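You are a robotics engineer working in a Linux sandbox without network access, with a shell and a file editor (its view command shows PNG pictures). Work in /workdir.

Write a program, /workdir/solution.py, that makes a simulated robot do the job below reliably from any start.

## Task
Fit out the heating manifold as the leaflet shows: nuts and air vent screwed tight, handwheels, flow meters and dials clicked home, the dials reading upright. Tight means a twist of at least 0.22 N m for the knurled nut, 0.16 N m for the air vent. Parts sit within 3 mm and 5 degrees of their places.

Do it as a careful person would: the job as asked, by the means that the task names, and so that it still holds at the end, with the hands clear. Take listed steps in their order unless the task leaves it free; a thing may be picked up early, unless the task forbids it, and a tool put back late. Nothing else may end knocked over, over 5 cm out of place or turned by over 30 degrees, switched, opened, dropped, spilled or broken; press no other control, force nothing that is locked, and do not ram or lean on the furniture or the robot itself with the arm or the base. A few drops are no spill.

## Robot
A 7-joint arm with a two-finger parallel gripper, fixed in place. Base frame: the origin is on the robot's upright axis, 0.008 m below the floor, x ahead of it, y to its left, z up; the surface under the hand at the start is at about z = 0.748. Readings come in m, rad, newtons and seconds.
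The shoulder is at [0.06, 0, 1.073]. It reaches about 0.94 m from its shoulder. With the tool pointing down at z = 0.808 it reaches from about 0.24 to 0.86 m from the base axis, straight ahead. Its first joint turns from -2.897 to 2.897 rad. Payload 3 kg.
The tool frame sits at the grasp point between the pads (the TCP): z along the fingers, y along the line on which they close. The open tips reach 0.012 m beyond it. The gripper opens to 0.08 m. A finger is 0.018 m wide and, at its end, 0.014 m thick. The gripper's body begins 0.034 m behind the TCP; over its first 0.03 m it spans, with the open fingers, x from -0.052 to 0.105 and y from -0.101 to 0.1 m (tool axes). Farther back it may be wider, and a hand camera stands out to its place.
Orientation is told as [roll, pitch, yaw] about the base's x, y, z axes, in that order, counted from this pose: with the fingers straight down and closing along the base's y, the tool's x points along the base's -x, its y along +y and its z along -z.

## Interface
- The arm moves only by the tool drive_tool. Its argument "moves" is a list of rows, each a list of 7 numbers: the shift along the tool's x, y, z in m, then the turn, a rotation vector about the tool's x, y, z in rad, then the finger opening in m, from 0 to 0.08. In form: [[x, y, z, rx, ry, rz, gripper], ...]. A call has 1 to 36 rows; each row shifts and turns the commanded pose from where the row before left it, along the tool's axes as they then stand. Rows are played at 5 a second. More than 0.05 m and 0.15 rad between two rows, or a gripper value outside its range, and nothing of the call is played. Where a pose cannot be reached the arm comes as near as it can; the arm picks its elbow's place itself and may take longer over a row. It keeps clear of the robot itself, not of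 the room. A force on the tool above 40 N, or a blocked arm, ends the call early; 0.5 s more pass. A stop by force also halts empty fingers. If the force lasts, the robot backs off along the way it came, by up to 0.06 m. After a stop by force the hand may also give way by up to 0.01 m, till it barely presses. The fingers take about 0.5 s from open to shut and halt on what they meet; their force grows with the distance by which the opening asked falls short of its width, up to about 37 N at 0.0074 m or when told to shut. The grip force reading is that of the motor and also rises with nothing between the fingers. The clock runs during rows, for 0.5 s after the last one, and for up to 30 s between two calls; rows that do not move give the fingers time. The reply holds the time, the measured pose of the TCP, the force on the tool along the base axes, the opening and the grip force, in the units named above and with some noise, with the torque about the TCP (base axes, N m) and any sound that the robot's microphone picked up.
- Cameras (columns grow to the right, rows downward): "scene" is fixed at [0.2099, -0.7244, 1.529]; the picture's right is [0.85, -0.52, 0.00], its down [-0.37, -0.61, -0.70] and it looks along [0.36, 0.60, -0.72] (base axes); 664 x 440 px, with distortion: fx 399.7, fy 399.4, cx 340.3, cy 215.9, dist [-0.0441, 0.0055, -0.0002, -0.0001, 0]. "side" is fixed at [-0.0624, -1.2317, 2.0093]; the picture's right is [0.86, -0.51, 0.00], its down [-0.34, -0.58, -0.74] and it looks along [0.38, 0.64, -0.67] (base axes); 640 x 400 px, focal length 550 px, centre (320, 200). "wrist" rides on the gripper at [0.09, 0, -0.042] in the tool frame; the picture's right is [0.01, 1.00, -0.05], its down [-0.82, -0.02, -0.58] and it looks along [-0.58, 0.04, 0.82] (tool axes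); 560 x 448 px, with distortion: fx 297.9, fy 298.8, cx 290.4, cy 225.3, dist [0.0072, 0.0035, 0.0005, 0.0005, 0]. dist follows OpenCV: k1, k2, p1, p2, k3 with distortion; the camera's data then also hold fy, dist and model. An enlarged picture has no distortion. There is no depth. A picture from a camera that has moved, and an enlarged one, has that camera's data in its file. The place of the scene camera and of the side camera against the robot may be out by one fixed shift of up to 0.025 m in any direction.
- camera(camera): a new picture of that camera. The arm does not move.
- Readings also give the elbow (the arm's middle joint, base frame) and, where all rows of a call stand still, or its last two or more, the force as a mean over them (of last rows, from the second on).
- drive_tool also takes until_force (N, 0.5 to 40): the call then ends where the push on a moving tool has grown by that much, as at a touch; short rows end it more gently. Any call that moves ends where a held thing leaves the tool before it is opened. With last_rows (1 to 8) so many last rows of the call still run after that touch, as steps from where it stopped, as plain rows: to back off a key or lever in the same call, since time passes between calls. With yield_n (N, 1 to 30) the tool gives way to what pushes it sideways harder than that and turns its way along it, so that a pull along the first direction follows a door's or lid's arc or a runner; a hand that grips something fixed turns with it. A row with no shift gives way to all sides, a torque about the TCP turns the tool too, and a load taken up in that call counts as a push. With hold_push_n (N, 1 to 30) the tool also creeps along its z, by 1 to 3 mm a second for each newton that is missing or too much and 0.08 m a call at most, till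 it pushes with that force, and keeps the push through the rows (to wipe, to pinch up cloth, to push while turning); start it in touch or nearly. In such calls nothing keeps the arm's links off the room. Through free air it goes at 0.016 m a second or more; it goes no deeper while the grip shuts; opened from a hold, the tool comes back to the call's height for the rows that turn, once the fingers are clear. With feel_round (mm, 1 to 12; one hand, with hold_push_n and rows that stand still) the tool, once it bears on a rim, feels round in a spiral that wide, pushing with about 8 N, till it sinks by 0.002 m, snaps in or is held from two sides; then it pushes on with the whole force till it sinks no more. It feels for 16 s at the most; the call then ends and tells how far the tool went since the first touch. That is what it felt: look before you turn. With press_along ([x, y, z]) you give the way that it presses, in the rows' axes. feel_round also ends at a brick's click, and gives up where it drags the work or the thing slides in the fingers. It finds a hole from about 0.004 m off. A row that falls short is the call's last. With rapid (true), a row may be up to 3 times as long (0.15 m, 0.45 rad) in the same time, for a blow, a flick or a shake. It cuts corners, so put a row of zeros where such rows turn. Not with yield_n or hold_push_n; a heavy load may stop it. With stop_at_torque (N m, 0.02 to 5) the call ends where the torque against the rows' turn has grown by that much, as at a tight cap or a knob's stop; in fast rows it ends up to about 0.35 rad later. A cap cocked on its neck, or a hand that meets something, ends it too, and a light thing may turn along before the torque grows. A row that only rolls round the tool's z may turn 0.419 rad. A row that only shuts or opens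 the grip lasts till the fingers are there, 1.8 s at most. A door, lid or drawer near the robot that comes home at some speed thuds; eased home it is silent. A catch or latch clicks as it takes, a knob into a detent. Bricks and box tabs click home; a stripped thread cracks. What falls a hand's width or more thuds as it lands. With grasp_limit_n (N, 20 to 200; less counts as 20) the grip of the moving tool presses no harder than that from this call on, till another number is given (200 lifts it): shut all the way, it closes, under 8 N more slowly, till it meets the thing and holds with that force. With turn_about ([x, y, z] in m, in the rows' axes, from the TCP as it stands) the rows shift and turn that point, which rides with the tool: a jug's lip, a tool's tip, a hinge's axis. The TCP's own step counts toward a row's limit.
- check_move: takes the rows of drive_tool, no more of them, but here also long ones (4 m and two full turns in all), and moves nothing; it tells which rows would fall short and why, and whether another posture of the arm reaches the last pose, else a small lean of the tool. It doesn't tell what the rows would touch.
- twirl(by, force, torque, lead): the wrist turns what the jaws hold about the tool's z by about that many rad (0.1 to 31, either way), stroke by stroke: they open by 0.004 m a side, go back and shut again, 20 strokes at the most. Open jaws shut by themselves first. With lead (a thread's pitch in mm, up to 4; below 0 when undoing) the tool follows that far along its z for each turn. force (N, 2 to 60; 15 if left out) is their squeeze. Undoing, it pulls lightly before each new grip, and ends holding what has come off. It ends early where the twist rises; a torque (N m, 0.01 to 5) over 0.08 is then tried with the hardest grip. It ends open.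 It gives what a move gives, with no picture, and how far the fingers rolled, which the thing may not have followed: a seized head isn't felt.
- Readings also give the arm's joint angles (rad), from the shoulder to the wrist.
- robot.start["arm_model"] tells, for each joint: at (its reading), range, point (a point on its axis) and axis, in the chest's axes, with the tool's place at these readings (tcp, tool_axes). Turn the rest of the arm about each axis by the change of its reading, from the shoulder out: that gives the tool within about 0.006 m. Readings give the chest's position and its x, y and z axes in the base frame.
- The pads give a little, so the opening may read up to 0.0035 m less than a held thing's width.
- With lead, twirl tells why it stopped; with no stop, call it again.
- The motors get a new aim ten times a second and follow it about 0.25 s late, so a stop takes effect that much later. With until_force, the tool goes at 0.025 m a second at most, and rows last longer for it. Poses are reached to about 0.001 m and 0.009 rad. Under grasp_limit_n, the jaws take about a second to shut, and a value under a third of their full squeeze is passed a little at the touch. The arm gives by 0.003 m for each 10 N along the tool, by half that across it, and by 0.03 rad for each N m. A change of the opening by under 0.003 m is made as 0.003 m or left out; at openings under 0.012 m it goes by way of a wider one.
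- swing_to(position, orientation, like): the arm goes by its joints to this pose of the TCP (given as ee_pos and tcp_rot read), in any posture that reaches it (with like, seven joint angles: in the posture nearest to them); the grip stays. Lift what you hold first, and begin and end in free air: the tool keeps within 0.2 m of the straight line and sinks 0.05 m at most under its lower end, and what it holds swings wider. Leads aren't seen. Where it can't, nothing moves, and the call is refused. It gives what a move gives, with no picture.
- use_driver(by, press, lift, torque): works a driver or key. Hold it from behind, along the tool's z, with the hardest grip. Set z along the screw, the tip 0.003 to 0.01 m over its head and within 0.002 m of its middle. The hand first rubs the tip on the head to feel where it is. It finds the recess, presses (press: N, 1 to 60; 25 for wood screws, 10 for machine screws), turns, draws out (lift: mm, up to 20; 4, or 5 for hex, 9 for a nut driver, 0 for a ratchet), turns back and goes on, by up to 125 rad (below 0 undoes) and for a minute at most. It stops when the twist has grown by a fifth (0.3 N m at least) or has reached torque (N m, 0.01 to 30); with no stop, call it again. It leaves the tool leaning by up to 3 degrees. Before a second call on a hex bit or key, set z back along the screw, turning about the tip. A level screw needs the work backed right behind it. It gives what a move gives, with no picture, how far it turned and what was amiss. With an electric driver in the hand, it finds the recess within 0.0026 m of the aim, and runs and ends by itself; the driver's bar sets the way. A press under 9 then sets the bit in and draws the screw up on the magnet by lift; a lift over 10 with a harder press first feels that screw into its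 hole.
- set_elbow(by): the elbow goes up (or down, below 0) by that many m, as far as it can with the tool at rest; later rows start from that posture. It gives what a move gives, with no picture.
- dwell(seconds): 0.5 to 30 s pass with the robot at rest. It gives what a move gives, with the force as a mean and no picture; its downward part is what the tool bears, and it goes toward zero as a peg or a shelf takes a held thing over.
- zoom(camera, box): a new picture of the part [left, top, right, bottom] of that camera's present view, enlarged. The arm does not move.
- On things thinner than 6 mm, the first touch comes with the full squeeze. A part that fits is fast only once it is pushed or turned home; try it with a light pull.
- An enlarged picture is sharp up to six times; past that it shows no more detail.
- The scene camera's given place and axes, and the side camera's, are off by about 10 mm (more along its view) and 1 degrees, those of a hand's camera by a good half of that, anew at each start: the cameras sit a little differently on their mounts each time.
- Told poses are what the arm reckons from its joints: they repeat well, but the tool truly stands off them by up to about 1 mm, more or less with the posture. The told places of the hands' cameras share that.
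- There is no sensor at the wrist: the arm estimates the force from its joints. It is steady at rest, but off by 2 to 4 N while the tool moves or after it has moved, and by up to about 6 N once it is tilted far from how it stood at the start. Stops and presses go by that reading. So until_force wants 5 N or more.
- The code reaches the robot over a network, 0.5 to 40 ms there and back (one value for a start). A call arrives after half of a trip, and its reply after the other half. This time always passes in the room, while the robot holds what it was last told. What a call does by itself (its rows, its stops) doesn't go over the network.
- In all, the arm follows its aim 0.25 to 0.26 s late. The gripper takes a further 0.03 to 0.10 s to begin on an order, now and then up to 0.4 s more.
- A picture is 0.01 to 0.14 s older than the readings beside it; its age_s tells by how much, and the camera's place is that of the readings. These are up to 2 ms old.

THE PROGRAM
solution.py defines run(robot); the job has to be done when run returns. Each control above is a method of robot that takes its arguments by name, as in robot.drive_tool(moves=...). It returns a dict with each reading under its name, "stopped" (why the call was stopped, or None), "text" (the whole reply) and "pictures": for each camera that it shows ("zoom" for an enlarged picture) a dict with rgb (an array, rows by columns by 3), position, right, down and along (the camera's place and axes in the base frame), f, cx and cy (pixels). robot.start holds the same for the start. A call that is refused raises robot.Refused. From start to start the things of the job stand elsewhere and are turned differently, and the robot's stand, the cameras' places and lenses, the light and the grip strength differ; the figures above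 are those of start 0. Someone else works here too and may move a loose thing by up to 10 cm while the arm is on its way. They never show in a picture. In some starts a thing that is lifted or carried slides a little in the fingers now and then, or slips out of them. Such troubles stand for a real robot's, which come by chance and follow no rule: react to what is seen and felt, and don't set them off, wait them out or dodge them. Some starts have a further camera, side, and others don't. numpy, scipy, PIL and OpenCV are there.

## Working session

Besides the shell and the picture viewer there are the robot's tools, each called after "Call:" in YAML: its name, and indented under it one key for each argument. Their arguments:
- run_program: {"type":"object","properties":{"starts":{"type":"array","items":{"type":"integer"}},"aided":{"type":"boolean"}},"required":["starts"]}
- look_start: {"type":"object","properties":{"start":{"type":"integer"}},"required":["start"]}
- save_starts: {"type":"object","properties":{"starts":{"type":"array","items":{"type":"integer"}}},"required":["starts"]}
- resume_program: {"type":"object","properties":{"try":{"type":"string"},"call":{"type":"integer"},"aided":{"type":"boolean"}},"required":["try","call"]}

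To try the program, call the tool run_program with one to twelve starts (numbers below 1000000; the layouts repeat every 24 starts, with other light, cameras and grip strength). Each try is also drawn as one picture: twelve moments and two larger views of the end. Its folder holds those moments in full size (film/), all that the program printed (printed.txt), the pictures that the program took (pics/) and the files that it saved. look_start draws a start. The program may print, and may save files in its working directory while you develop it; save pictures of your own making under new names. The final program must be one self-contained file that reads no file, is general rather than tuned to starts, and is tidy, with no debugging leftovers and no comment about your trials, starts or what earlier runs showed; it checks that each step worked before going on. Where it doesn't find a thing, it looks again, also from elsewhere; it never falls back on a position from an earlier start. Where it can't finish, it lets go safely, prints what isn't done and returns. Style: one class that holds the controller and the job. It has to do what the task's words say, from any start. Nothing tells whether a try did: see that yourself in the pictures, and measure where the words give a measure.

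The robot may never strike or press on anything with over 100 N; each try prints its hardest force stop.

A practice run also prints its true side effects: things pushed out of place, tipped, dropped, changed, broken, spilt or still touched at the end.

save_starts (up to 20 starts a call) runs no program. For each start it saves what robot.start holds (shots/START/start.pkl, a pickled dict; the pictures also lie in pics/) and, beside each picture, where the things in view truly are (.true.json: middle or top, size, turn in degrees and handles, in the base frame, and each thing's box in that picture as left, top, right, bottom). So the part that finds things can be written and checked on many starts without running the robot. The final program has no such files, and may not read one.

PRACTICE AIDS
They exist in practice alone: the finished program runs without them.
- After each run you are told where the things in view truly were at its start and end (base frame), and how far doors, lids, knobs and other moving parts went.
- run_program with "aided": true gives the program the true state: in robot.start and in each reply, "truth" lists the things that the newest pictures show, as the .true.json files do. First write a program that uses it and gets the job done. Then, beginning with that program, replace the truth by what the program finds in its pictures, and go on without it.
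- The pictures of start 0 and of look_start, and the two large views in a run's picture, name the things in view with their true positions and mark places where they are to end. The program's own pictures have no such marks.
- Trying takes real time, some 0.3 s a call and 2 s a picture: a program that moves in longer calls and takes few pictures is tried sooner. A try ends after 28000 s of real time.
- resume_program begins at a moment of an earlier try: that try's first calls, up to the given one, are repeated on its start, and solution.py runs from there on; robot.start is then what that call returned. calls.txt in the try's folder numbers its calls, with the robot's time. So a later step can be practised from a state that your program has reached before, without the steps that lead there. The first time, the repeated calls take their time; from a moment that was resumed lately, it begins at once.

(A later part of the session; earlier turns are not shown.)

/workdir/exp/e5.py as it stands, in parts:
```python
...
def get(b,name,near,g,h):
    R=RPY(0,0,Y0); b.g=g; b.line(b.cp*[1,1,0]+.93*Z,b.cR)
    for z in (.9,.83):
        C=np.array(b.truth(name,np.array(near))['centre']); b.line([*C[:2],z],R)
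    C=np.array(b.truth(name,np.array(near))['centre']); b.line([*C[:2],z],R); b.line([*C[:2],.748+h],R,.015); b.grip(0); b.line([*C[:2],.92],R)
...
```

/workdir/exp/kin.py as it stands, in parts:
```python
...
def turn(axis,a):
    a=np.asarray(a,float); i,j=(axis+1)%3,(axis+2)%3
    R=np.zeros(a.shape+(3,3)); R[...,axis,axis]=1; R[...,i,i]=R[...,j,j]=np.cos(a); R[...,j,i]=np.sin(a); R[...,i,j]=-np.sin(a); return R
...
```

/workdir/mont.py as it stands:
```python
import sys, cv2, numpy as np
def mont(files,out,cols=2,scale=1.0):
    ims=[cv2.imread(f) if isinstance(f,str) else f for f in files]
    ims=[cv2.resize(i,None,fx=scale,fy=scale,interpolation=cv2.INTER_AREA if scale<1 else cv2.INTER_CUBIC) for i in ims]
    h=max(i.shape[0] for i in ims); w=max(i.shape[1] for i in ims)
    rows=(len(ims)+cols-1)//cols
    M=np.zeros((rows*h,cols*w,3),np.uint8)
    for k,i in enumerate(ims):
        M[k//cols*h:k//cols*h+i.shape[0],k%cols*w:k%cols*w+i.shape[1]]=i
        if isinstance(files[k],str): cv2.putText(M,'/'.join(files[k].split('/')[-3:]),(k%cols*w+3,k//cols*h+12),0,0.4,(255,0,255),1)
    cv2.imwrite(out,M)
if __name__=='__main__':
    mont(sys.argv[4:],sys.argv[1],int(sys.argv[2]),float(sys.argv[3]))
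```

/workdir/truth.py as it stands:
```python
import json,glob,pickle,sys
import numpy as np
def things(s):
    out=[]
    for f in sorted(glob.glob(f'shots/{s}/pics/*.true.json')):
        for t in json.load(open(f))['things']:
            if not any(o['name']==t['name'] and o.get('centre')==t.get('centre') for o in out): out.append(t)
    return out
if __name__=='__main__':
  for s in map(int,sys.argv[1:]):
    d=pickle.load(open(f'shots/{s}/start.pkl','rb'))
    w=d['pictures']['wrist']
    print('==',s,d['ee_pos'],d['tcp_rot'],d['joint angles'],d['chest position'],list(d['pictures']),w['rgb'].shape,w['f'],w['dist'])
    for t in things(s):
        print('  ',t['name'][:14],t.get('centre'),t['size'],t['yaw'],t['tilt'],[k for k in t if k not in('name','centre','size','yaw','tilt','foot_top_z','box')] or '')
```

View /workdir/tmp/a.png

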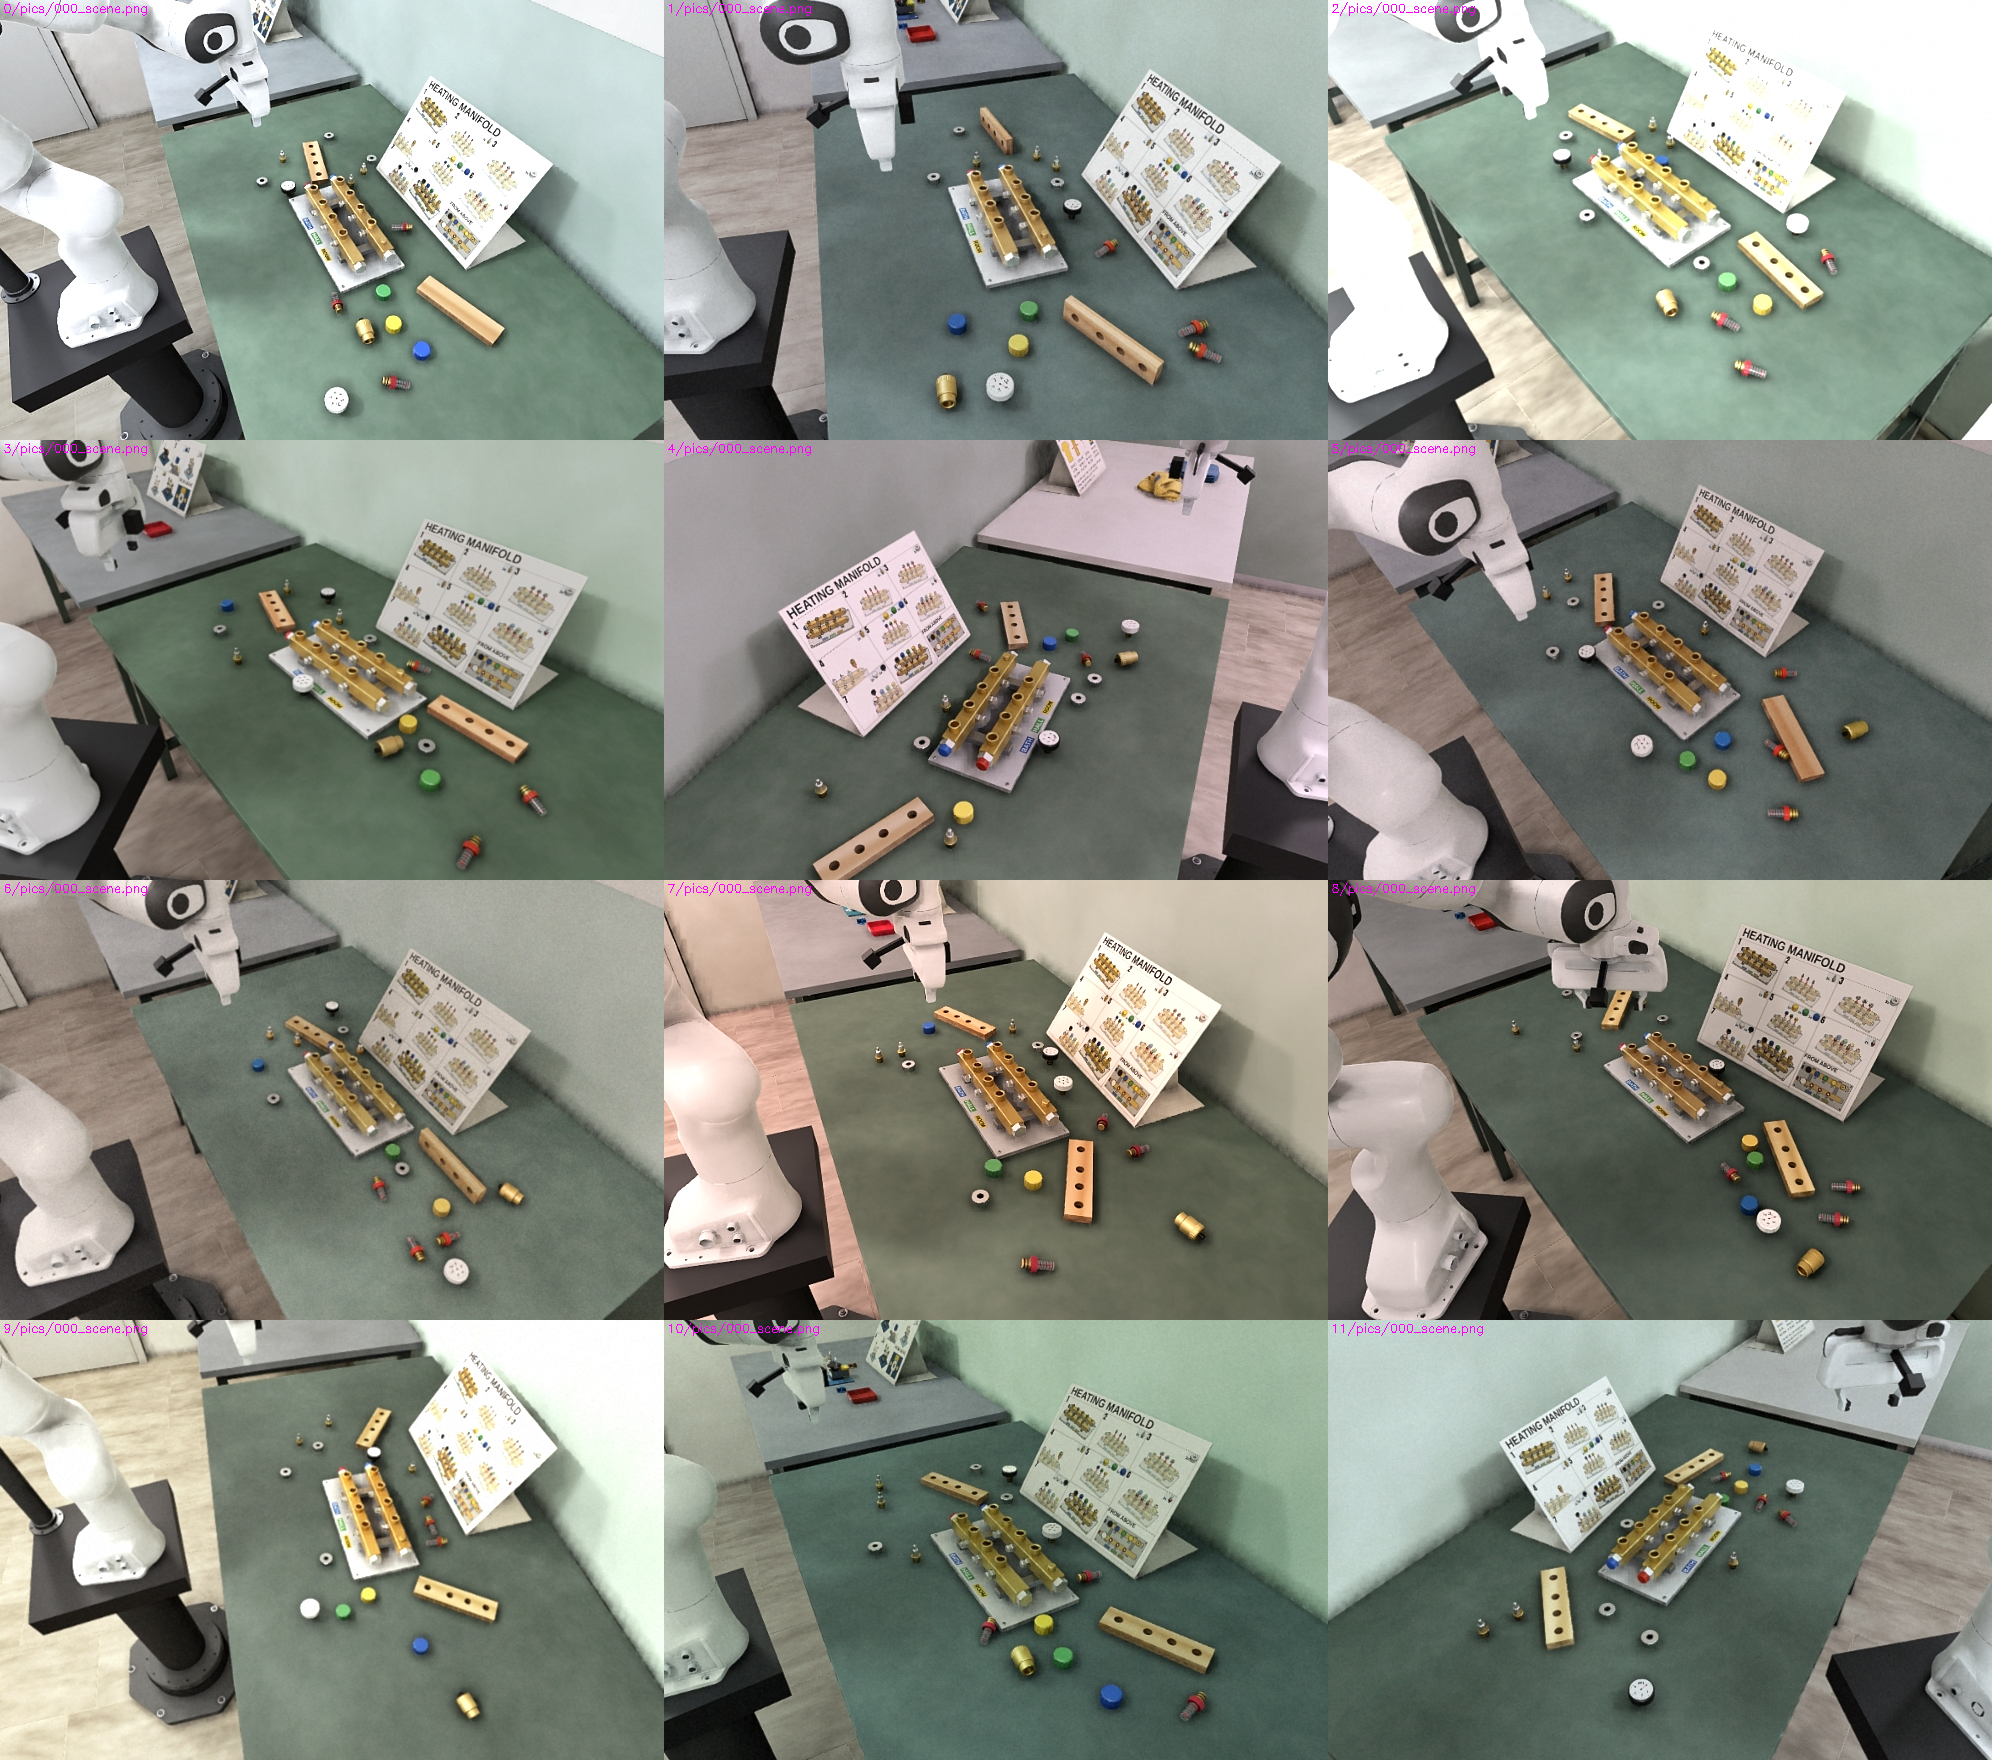

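View /workdir/tmp/b.png

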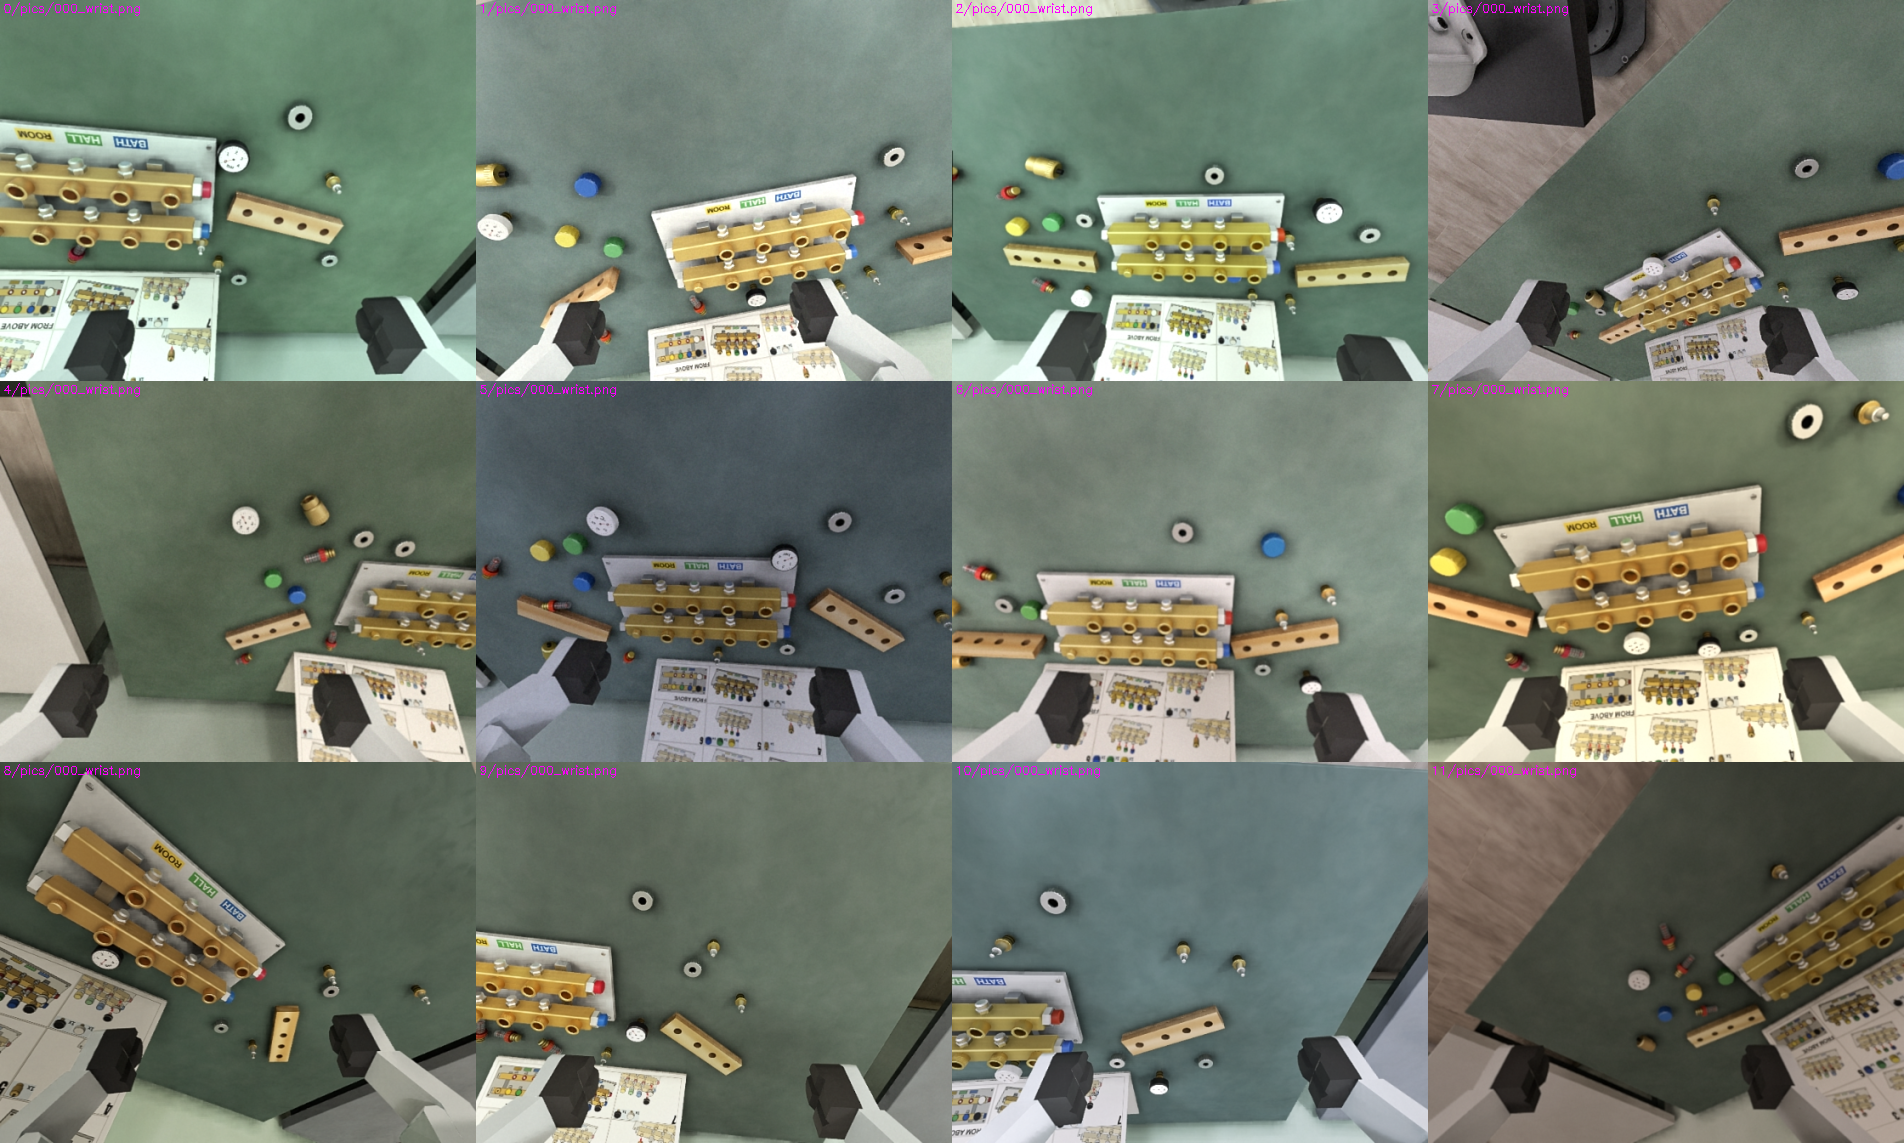

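```bash
cd /workdir && cat > tmp/t1.py <<'E'
import sys; sys.path.insert(0,'.')
from truth import *
for s in range(12):
    T=things(s)+[t for t in things(s+24) if not any(o['name']==t['name'] and o.get('centre')==t.get('centre') for o in things(s))]
    print(s,len(T),' | '.join('%s %s z%.3f t%d'%(t['name'].split()[-1][:5],t['centre'][:2],t['foot_top_z'][0],t['tilt']) for t in T if t['name'].split()[-1][:5] in('gauge','therm','block','meter','vent') ))
E
python3 tmp/t1.py; python3 - <<'E'
import cv2,sys
sys.path.insert(0,'/workdir')
from mont import mont
L=[]
for s,c,(x,y) in [(3,'scene',(302,243)),(3,'wrist',(265,315)),(4,'scene',(385,298)),(5,'scene',(258,213)),(5,'wrist',(362,210)),(5,'scene',(455,305)),(5,'wrist',(95,270)),(6,'wrist',(390,285))]:
    im=cv2.imread(f'/workdir/shots/{s}/pics/000_{c}.png'); L.append(im[y-50:y+50,x-60:x+60])
mont(L,'/workdir/tmp/a.png',4,4)
E
```

```text
0 18 meter [0.472, -0.283] z0.738 t99 | meter [0.744, -0.178] z0.743 t99 | meter [0.475, -0.503] z0.741 t99 | gauge [0.55, 0.108] z0.748 t0 | therm [0.355, -0.475] z0.748 t0 | vent [0.487, -0.377] z0.748 t90 | block [0.687, 0.196] z0.748 t0 | therm [0.354, -0.475] z0.748 t0 | vent [0.486, -0.377] z0.748 t90
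1 20 meter [0.883, -0.254] z0.734 t99 | meter [0.809, 0.018] z0.734 t99 | meter [0.886, -0.204] z0.735 t99 | gauge [0.773, 0.139] z0.742 t0 | therm [0.54, -0.266] z0.742 t0 | vent [0.461, -0.246] z0.742 t90 | meter [0.882, -0.254] z0.734 t99 | gauge [0.773, 0.138] z0.742 t0
2 16 meter [0.849, -0.35] z0.727 t99 | meter [0.57, -0.334] z0.728 t99 | meter [0.536, -0.443] z0.729 t99 | gauge [0.562, 0.289] z0.736 t0 | therm [0.863, -0.239] z0.736 t0 | vent [0.506, -0.229] z0.736 t90 | block [0.751, -0.297] z0.736 t0
3 17 meter [0.72, 0.457] z0.737 t99 | meter [0.901, 0.085] z0.737 t99 | meter [0.773, -0.025] z0.735 t99 | gauge [0.468, 0.763] z0.745 t0 | therm [0.455, 0.344] z0.745 t0 | vent [0.644, 0.187] z0.745 t90 | meter [0.901, 0.086] z0.737 t99
4 22 meter [0.837, -0.255] z0.727 t99 | meter [0.513, -0.14] z0.727 t99 | meter [0.745, -0.052] z0.725 t99 | gauge [0.502, 0.161] z0.734 t0 | therm [0.44, -0.283] z0.734 t0 | vent [0.425, -0.169] z0.734 t90 | meter [0.836, -0.255] z0.727 t99 | meter [0.512, -0.14] z0.727 t99 | block [0.692, 0.46] z0.734 t0
5 18 meter [0.702, -0.232] z0.739 t99 | meter [0.61, -0.342] z0.739 t99 | meter [0.87, -0.096] z0.736 t99 | gauge [0.502, 0.234] z0.746 t0 | therm [0.467, -0.065] z0.746 t0 | vent [0.87, -0.303] z0.746 t90 | block [0.653, 0.412] z0.746 t0
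6 17 meter [0.611, -0.334] z0.743 t99 | meter [0.682, -0.344] z0.741 t99 | meter [0.622, -0.184] z0.743 t99 | gauge [0.827, 0.439] z0.750 t0 | therm [0.645, -0.411] z0.750 t0 | vent [0.864, -0.321] z0.750 t90 | meter [0.611, -0.333] z0.743 t99
7 15 meter [0.481, -0.272] z0.729 t99 | meter [0.758, 0.003] z0.729 t99 | meter [0.781, -0.103] z0.729 t99 | gauge [0.749, 0.259] z0.735 t0 | therm [0.724, 0.135] z0.735 t0 | vent [0.759, -0.304] z0.735 t90
8 18 meter [0.15, -0.709] z0.737 t99 | meter [0.242, -0.523] z0.739 t99 | meter [0.223, -0.743] z0.738 t99 | gauge [0.545, -0.49] z0.745 t0 | therm [0.124, -0.589] z0.745 t0 | vent [0.06, -0.658] z0.745 t90 | meter [0.243, -0.523] z0.739 t99 | meter [0.224, -0.743] z0.738 t99
9 15 meter [0.766, -0.257] z0.742 t99 | meter [0.809, -0.126] z0.742 t99 | meter [0.778, -0.206] z0.742 t99 | gauge [0.736, 0.069] z0.749 t0 | therm [0.414, -0.329] z0.749 t0 | vent [0.637, -0.628] z0.749 t90
10 16 meter [0.504, -0.244] z0.729 t99 | meter [0.683, -0.563] z0.730 t99 | meter [0.764, -0.227] z0.729 t99 | gauge [0.868, 0.218] z0.736 t0 | therm [0.784, -0.075] z0.736 t0 | vent [0.516, -0.337] z0.736 t90 | block [0.715, 0.258] z0.736 t0
11 17 meter [0.549, 0.15] z0.729 t99 | meter [0.62, 0.191] z0.728 t99 | meter [0.757, 0.258] z0.730 t99 | gauge [0.138, 0.562] z0.737 t0 | therm [0.644, 0.096] z0.737 t0 | vent [0.881, 0.109] z0.737 t90
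```

View /workdir/tmp/a.png

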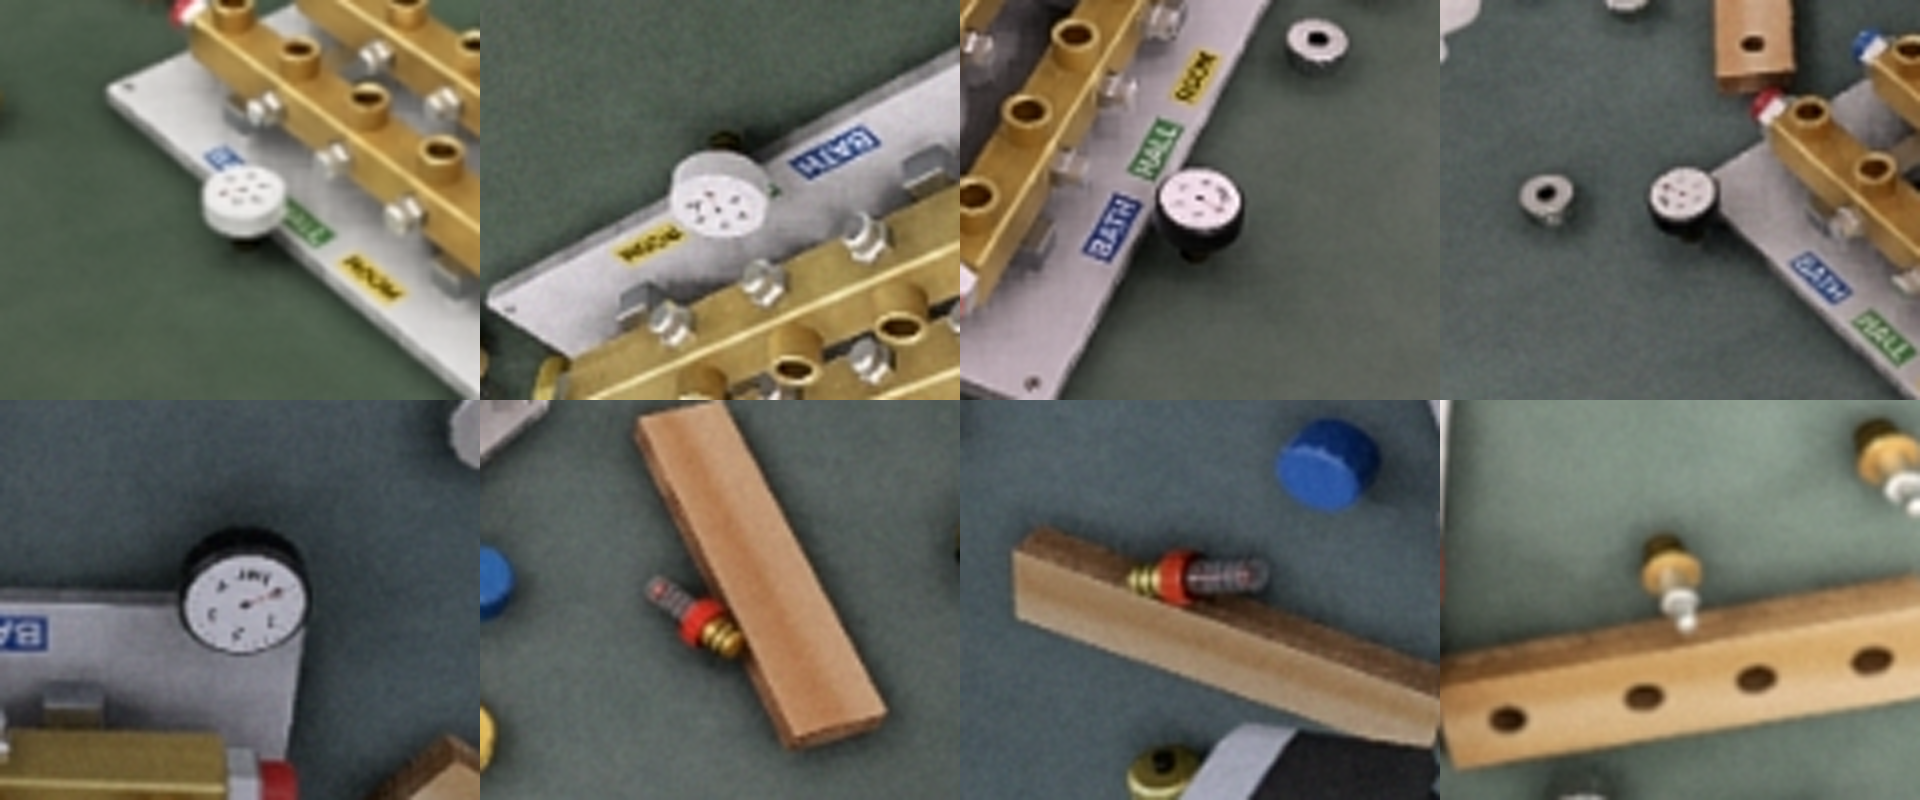

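```bash
cd /workdir && cat > tmp/t2.py <<'E'
import pickle,numpy as np
from scipy.spatial.transform import Rotation as Rot
np.set_printoptions(precision=3,suppress=True,linewidth=200)
for s in list(range(12))+list(range(24,36)):
    d=pickle.load(open(f'shots/{s}/start.pkl','rb')); w=d['pictures']['wrist']; c=d['pictures']['scene']
    R=Rot.from_euler('xyz',d['tcp_rot']).as_matrix()@np.diag([-1,1,-1])
    a=np.array(c['along']); p=np.array(c['position']); look=p+a*(0.748-p[2])/a[2]
    print(s,np.round(R.T@(np.array(w['position'])-d['ee_pos'])*1000),R.T@w['along'],R.T@w['right'],w['rgb'].shape,round(w['f']),c['rgb'].shape,round(c['f']),look[:2],d['ee_pos'])
print({k:v for k,v in w.items() if k!='rgb'})
E
python3 tmp/t2.py; cat exp/e4.py | head -70
```

```text
0 [ 89.   0. -43.] [-0.576  0.044  0.817] [ 0.008  0.999 -0.048] (448, 560, 3) 298 (440, 664, 3) 400 [ 0.604 -0.076] [0.4745, 0.1125, 1.0521]
1 [ 92.   3. -47.] [-0.523  0.014  0.852] [-0.065  0.996 -0.057] (448, 560, 3) 293 (440, 664, 3) 525 [0.627 0.144] [0.4093, 0.0403, 1.0243]
2 [ 90.  -4. -45.] [-0.486 -0.071  0.871] [-0.     0.997  0.081] (448, 560, 3) 276 (440, 664, 3) 597 [ 0.666 -0.039] [0.4016, 0.0881, 1.1038]
3 [ 89.  -6. -44.] [-0.599 -0.026  0.8  ] [0.053 0.996 0.072] (448, 560, 3) 282 (440, 664, 3) 452 [0.526 0.412] [0.1056, 0.3591, 1.0642]
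4 [ 91.  -1. -47.] [-0.565  0.006  0.825] [0.042 0.999 0.021] (448, 560, 3) 280 (440, 664, 3) 498 [ 0.671 -0.013] [0.3705, -0.3135, 1.0842]
5 [ 87.   6. -42.] [-0.597 -0.046  0.801] [0.048 0.995 0.092] (448, 560, 3) 313 (440, 664, 3) 443 [0.675 0.129] [0.3532, 0.1491, 1.1029]
6 [ 90.  -2. -44.] [-0.53  -0.026  0.848] [0.049 0.997 0.062] (448, 560, 3) 322 (440, 664, 3) 453 [0.651 0.084] [0.4361, 0.2021, 1.0936]
7 [ 88.   5. -41.] [-0.606  0.001  0.796] [-0.059  0.997 -0.046] (448, 560, 3) 323 (440, 664, 3) 500 [0.572 0.158] [0.4365, 0.2117, 1.0278]
8 [ 84.   3. -46.] [-0.596  0.026  0.802] [-0.029  0.998 -0.054] (448, 560, 3) 289 (440, 664, 3) 484 [ 0.437 -0.393] [0.3994, -0.2884, 1.0338]
9 [ 80.  -1. -39.] [-0.491 -0.033  0.87 ] [0.012 0.999 0.044] (448, 560, 3) 318 (440, 664, 3) 434 [ 0.553 -0.14 ] [0.4378, 0.2087, 1.0854]
10 [ 88.   2. -45.] [-0.56   0.021  0.829] [-0.027  0.999 -0.044] (448, 560, 3) 297 (440, 664, 3) 510 [ 0.671 -0.009] [0.3891, 0.2897, 1.0273]
11 [ 86.   1. -46.] [-0.576  0.054  0.816] [ 0.04   0.999 -0.038] (448, 560, 3) 288 (440, 664, 3) 486 [0.541 0.422] [0.3943, 0.1135, 1.1106]
24 [ 90.   0. -46.] [-0.56  -0.056  0.826] [-0.074  0.997  0.017] (448, 560, 3) 326 (440, 664, 3) 453 [ 0.632 -0.172] [0.4558, -0.2575, 1.1185]
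25 [ 85.   2. -48.] [-0.63   0.042  0.775] [ 0.004  0.999 -0.051] (448, 560, 3) 328 (440, 664, 3) 522 [ 0.611 -0.009] [0.4312, 0.0745, 1.0957]
26 [ 92.   1. -45.] [-0.518  0.067  0.853] [ 0.034  0.998 -0.058] (448, 560, 3) 329 (440, 664, 3) 557 [ 0.677 -0.081] [0.4573, -0.1617, 1.0454]
27 [ 87.   4. -44.] [-0.493 -0.006  0.87 ] [-0.038  0.999 -0.015] (448, 560, 3) 301 (440, 664, 3) 410 [0.564 0.405] [0.3781, 0.3004, 1.1009]
28 [ 87.   5. -46.] [-0.565  0.041  0.824] [ 0.069  0.998 -0.003] (448, 560, 3) 293 (440, 664, 3) 400 [0.692 0.067] [0.3881, 0.3911, 1.0335]
29 [ 92.   3. -47.] [-0.611 -0.054  0.79 ] [-0.022  0.998  0.052] (448, 560, 3) 274 (440, 664, 3) 410 [0.67  0.121] [0.4302, 0.2252, 1.0609]
30 [ 91.   1. -47.] [-0.504 -0.015  0.864] [-0.015  1.     0.008] (448, 560, 3) 259 (440, 664, 3) 579 [0.646 0.096] [0.3921, 0.1228, 1.0968]
31 [ 91.   6. -43.] [-0.572  0.056  0.818] [-0.015  0.997 -0.078] (448, 560, 3) 275 (440, 664, 3) 521 [0.53  0.103] [0.3778, 0.1461, 1.0972]
32 [ 81.  -1. -41.] [-0.521  0.014  0.854] [-0.005  1.    -0.019] (448, 560, 3) 316 (440, 664, 3) 597 [ 0.498 -0.376] [0.4017, -0.2718, 1.03]
33 [ 91.   2. -45.] [-0.577 -0.008  0.817] [0.08  0.994 0.067] (448, 560, 3) 330 (440, 664, 3) 516 [ 0.608 -0.151] [0.4751, -0.075, 1.1093]
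34 [ 86.  -3. -42.] [-0.596  0.04   0.802] [-0.027  0.997 -0.07 ] (448, 560, 3) 264 (440, 664, 3) 533 [ 0.681 -0.082] [0.3234, -0.2625, 1.0187]
35 [ 89.  -6. -40.] [-0.63  -0.033  0.776] [-0.07   0.997 -0.015] (448, 560, 3) 305 (440, 664, 3) 549 [0.463 0.465] [0.151, 0.3983, 1.0557]
{'position': array([0.062, 0.393, 1.096]), 'right': array([0.07 , 0.997, 0.015]), 'down': array([ 0.773, -0.064,  0.631]), 'along': array([ 0.63 , -0.033, -0.776]), 'f': 305.1, 'cx': 282.7, 'cy': 226.6, 'fy': 304.9, 'dist': array([ 0.026, -0.012, -0.001, -0.002,  0.   ]), 'model': 'radial', 'age_s': 0.024}
class C(B):
    def __init__(s,r): B.__init__(s,r); s.cp,s.cR=s.p.copy(),s.R.copy()
    def line(s,p,R,step=.045,wait=2,dr=4,**kw):
        p=np.array(p,float); p0,R_=s.cp.copy(),s.cR.copy(); rv=Rot.from_matrix(R_.T@R).as_rotvec()
        n=max(1,int(np.ceil(max(np.linalg.norm(p-p0)/step,np.linalg.norm(rv)/.14)))); rows=[]
        for i in range(1,n+1):
            d=np.round(s.cR.T@(p0+(p-p0)*i/n-s.cp),4); w=np.round(Rot.from_matrix(s.cR.T@R_@Rot.from_rotvec(rv*i/n).as_matrix()).as_rotvec(),dr)
            s.cp=s.cp+s.cR@d; s.cR=s.cR@Rot.from_rotvec(w).as_matrix(); rows.append([*map(float,d),*map(float,w),s.g])
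        t=s.last['t']; r=s.take(s.r.drive_tool(moves=rows+[[0]*6+[s.g]]*wait,**kw)); s.rep('line %d'%n,t)
    def rep(s,w,t): r=s.last; print(w,round(r['t']-t,1),np.round((s.p-s.cp)*1000,1),np.round(Rot.from_matrix(s.cR.T@s.R).as_rotvec()*1000),np.round(r['joint angles'],2),'fk',np.round((fk(r['joint angles'])[0]-s.p)*1000,1),r['force'],r['stopped'],{k:v for k,v in s.extra(r).items() if k!='mean force'})
    def swing(s,p,R,alt=0):
        p=np.array(p,float); Q=ik(p,R)
        if not len(Q): print('no ik',p); return
        q=Q[np.argmin(-fk(Q)[2][:,2]*10+np.abs(Q[:,2]-alt)+.2*np.abs(Q[:,4]))]; t=s.last['t']; t0=time.time()
        try: s.take(s.r.swing_to(position=p.tolist(),orientation=Rot.from_matrix(R@R0).as_euler('xyz').tolist(),like=q.tolist()))
        except s.r.Refused as e: print('refused',e,np.round(q,2)); return
        s.cp,s.cR=p,R; print('   like',np.round(q,2),round(time.time()-t0,1)); s.rep('swing',t); s.take(s.r.dwell(seconds=.5)); s.rep('dw',t)
def run(robot):
    np.set_printoptions(suppress=True,linewidth=200)
    b=C(robot); I=RPY(0,0,0)
    b.line([.45,-.3,.95],I,.02); b.line([.65,.3,.9],RPY(.1,.2,1),.03); b.line([.55,0,.92],RPY(0,0,-1),dr=7); b.line([.55,0,.93],b.cR,.0004); b.line([.5503,0,.93],b.cR); b.line([.5506,0,.93],b.cR)
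    b.swing([.5,-.4,.9],RPY(0,0,.5)); b.line([.5,-.4,.82],b.cR,.02); b.line([.5,-.4,.9],b.cR,.02)
    b.swing([.5,.4,.9],RPY(0,0,-2.6)); b.swing([.5,.4,.9],RPY(0,0,-1.2)); b.swing([.5,.4,.9],RPY(0,0,-1.2),1.0);b.line([.5,.4,.82],b.cR,.02); b.line([.5,.4,.9],b.cR,.02)
    b.swing([.43,0,.9],RPY(0,.85,0)); b.line([.43,0,.82],b.cR,.02);b.line([.43,0,.9],b.cR,.02)
    b.swing([.55,-.1,.92],RPY(0,-.9,0)); b.line([.55,-.1,.88],b.cR,.02);b.line([.55,-.1,.92],b.cR,.02)
    d=np.array([np.cos(.6),np.sin(.6),0]); R=RPY(0,-.78,.6)
    b.swing(S*[1,1,0]+.8*d+.9*Z,R)
    for r in (.85,.87,.88,.885,.89,.895,.9,.905,.91): b.line(S*[1,1,0]+r*d+.8*Z,R,.01); print(r,len(ik(b.cp,R)))
    b.line(S*[1,1,0]+.8*d+.9*Z,R,.02)
    b.g=.03;b.line(b.cp,R); b.line(b.cp-.2*d,RPY(0,0,0))
    b.line([.55,.45,.78],b.cR); b.line([.55,.45,.75],b.cR,.002,0,until_force=6); b.line(b.cp,b.cR); print(b.p)
```

```bash
mkdir -p /workdir/src /workdir/dev && cd /workdir && cat > tmp/t3.py <<'E'
import pickle,numpy as np,cv2,sys,time
sys.path.insert(0,'.')
from mont import mont
np.set_printoptions(precision=3,suppress=True,linewidth=200)
exec(open('exp/kin.py').read())
FIND='''
def undist(pc):
    K=np.array([[pc['f'],0,pc['cx']-.5],[0,pc.get('fy',pc['f']),pc['cy']-.5],[0,0,1]]); H,W=pc['rgb'].shape[:2]
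    m=cv2.initUndistortRectifyMap(K,np.array(pc.get('dist',np.zeros(5)),float),None,K,(W,H),cv2.CV_32FC1)
    return cv2.remap(pc['rgb'],*m,cv2.INTER_CUBIC,borderMode=cv2.BORDER_REPLICATE),K,np.array(pc['position']),np.c_[pc['right'],pc['down'],pc['along']]
rng=np.random.default_rng(0)
def search(score,centre,span,count=300,rounds=6):
    span=np.array(span,float); best=np.array([centre],float)
    for k in range(rounds):
        x=np.r_[best,best[rng.integers(len(best),size=count)]+rng.uniform(-1,1,(count,len(span)))*span]
        s=score(x); best=x[np.argsort(-s)[:count//30]]; span=span*(.3 if k==0 else .55)
    return best[0],s.max()
def find(pc):
    rgb,K,p,R=undist(pc); H,W=rgb.shape[:2]; z=.745
    look=p+R[:,2]*(z-p[2])/R[2,2]
    v,u=np.mgrid[:H,:W]; d=np.dstack([u,v,np.ones_like(u)])@np.linalg.inv(K).T@R.T; G=p+d*(z-p[2])/d[...,2:]
    near=np.linalg.norm(G-look,axis=2)<.35
    L=np.log(cv2.GaussianBlur(rgb,(0,0),.8)+4.); L=L-np.median(L[near],0)
    lum,c1,c2=L.mean(2),L[...,0]-L[...,1],L[...,2]-L[...,1]
    warm=np.clip((c1-c2-.5)*5,-1,1); light=np.minimum(np.clip((lum-.25)*8,-1,1),-warm); table=np.minimum(-light,-warm)
    maps=np.dstack([warm,light,table]); P=[]
    for c,x0,x1,y0,y1,h in [(0,-140,140,-50,-30,55),(0,-140,140,30,50,55),(1,-170,170,-97,-70,8),(2,-170,170,-140,-110,0)]:
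        P+=[(x,y,h,c) for x in np.linspace(x0,x1,20) for y in np.linspace(y0,y1,3)]
    P=np.array(P); c=P[:,3].astype(int); P=P[:,:3]/1000
    def pr(x):
        X=P@turn(2,x[:,2]).transpose(0,2,1)+np.c_[x[:,:2],np.full(len(x),z)][:,None]
        q=(X-p)@R@K.T; return np.clip(np.rint(q[...,:2]/q[...,2:]),0,[W-1,H-1]).astype(int)
    def sc(x):
        q=pr(x); return maps[q[...,1],q[...,0],c].mean(1)
    x,s=search(sc,[*look[:2],np.arctan2(look[1],look[0])-np.pi/2],[.2,.2,1],6000)
    im=rgb[...,::-1].copy()
    for q in pr(x[None])[0]: im[q[1],q[0]]=(255,0,255)
    return x,s,im,look
'''
exec(FIND)
if __name__=='__main__':
  L=[]
  for s in [k+j for k in range(12) for j in (0,24)]:
    d=pickle.load(open(f'shots/{s}/start.pkl','rb')); t=time.time(); x,sc,im,look=find(d['pictures']['scene']); print(s,x,round(sc,2),x[:2]-look[:2],round(x[2]-np.arctan2(x[1],x[0])+np.pi/2,2),round(np.hypot(*x[:2]),3),round(time.time()-t,1)); L.append(im[110:350,180:480])
  mont(L,'tmp/a.png',6,1)
E
python3 tmp/t3.py
```

```text
0 [ 0.592 -0.134 -1.68 ] 0.79 [-0.014 -0.061] 0.11 0.606 0.5
24 [ 0.622 -0.084 -1.666] 0.91 [-0.011  0.09 ] 0.04 0.628 0.4
1 [ 0.648  0.105 -1.455] 0.64 [ 0.02  -0.043] -0.04 0.656 0.4
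25 [ 0.621  0.16  -1.453] 0.59 [0.008 0.173] -0.13 0.642 0.4
2 [ 0.651  0.002 -1.507] 0.87 [-0.017  0.038] 0.06 0.651 0.4
26 [ 0.655  0.052 -1.511] 0.98 [-0.023  0.135] -0.02 0.657 0.4
3 [ 0.567  0.401 -0.801] 0.89 [ 0.042 -0.015] 0.16 0.695 0.4
27 [ 0.558  0.384 -0.778] 0.86 [-0.004 -0.024] 0.19 0.678 0.4
4 [ 0.599  0.146 -1.587] 0.6 [-0.074  0.162] -0.26 0.617 0.4
28 [ 0.599  0.074 -1.586] 0.72 [-0.095  0.005] -0.14 0.603 0.4
5 [ 0.651  0.102 -1.478] 0.97 [-0.025 -0.028] -0.06 0.659 0.4
29 [ 0.643  0.078 -1.464] 0.97 [-0.028 -0.046] -0.01 0.648 0.4
6 [ 0.718  0.088 -1.516] 0.8 [0.066 0.001] -0.07 0.724 0.4
30 [ 0.719  0.102 -1.51 ] 0.97 [0.072 0.005] -0.08 0.727 0.4
7 [ 0.554  0.167 -1.495] 0.78 [-0.02   0.006] -0.22 0.579 0.4
31 [ 0.61   0.157 -1.478] 0.97 [0.078 0.056] -0.16 0.63 0.4
8 [ 0.473 -0.39  -2.392] 0.61 [0.032 0.003] -0.13 0.613 0.4
32 [ 0.44  -0.396 -2.372] 0.57 [-0.063 -0.02 ] -0.07 0.591 0.4
9 [ 0.643 -0.139 -1.671] 0.81 [ 0.089 -0.002] 0.11 0.658 0.4
33 [ 0.621 -0.114 -1.682] 0.56 [0.012 0.039] 0.07 0.631 0.4
10 [ 0.633 -0.115 -1.654] 0.92 [-0.04 -0.11] 0.1 0.643 0.4
34 [ 0.619 -0.066 -1.651] 0.85 [-0.065  0.019] 0.03 0.622 0.4
11 [ 0.506  0.431 -0.733] 0.88 [-0.039  0.01 ] 0.13 0.665 0.4
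35 [ 0.546  0.452 -0.725] 0.81 [ 0.083 -0.014] 0.15 0.709 0.4
```

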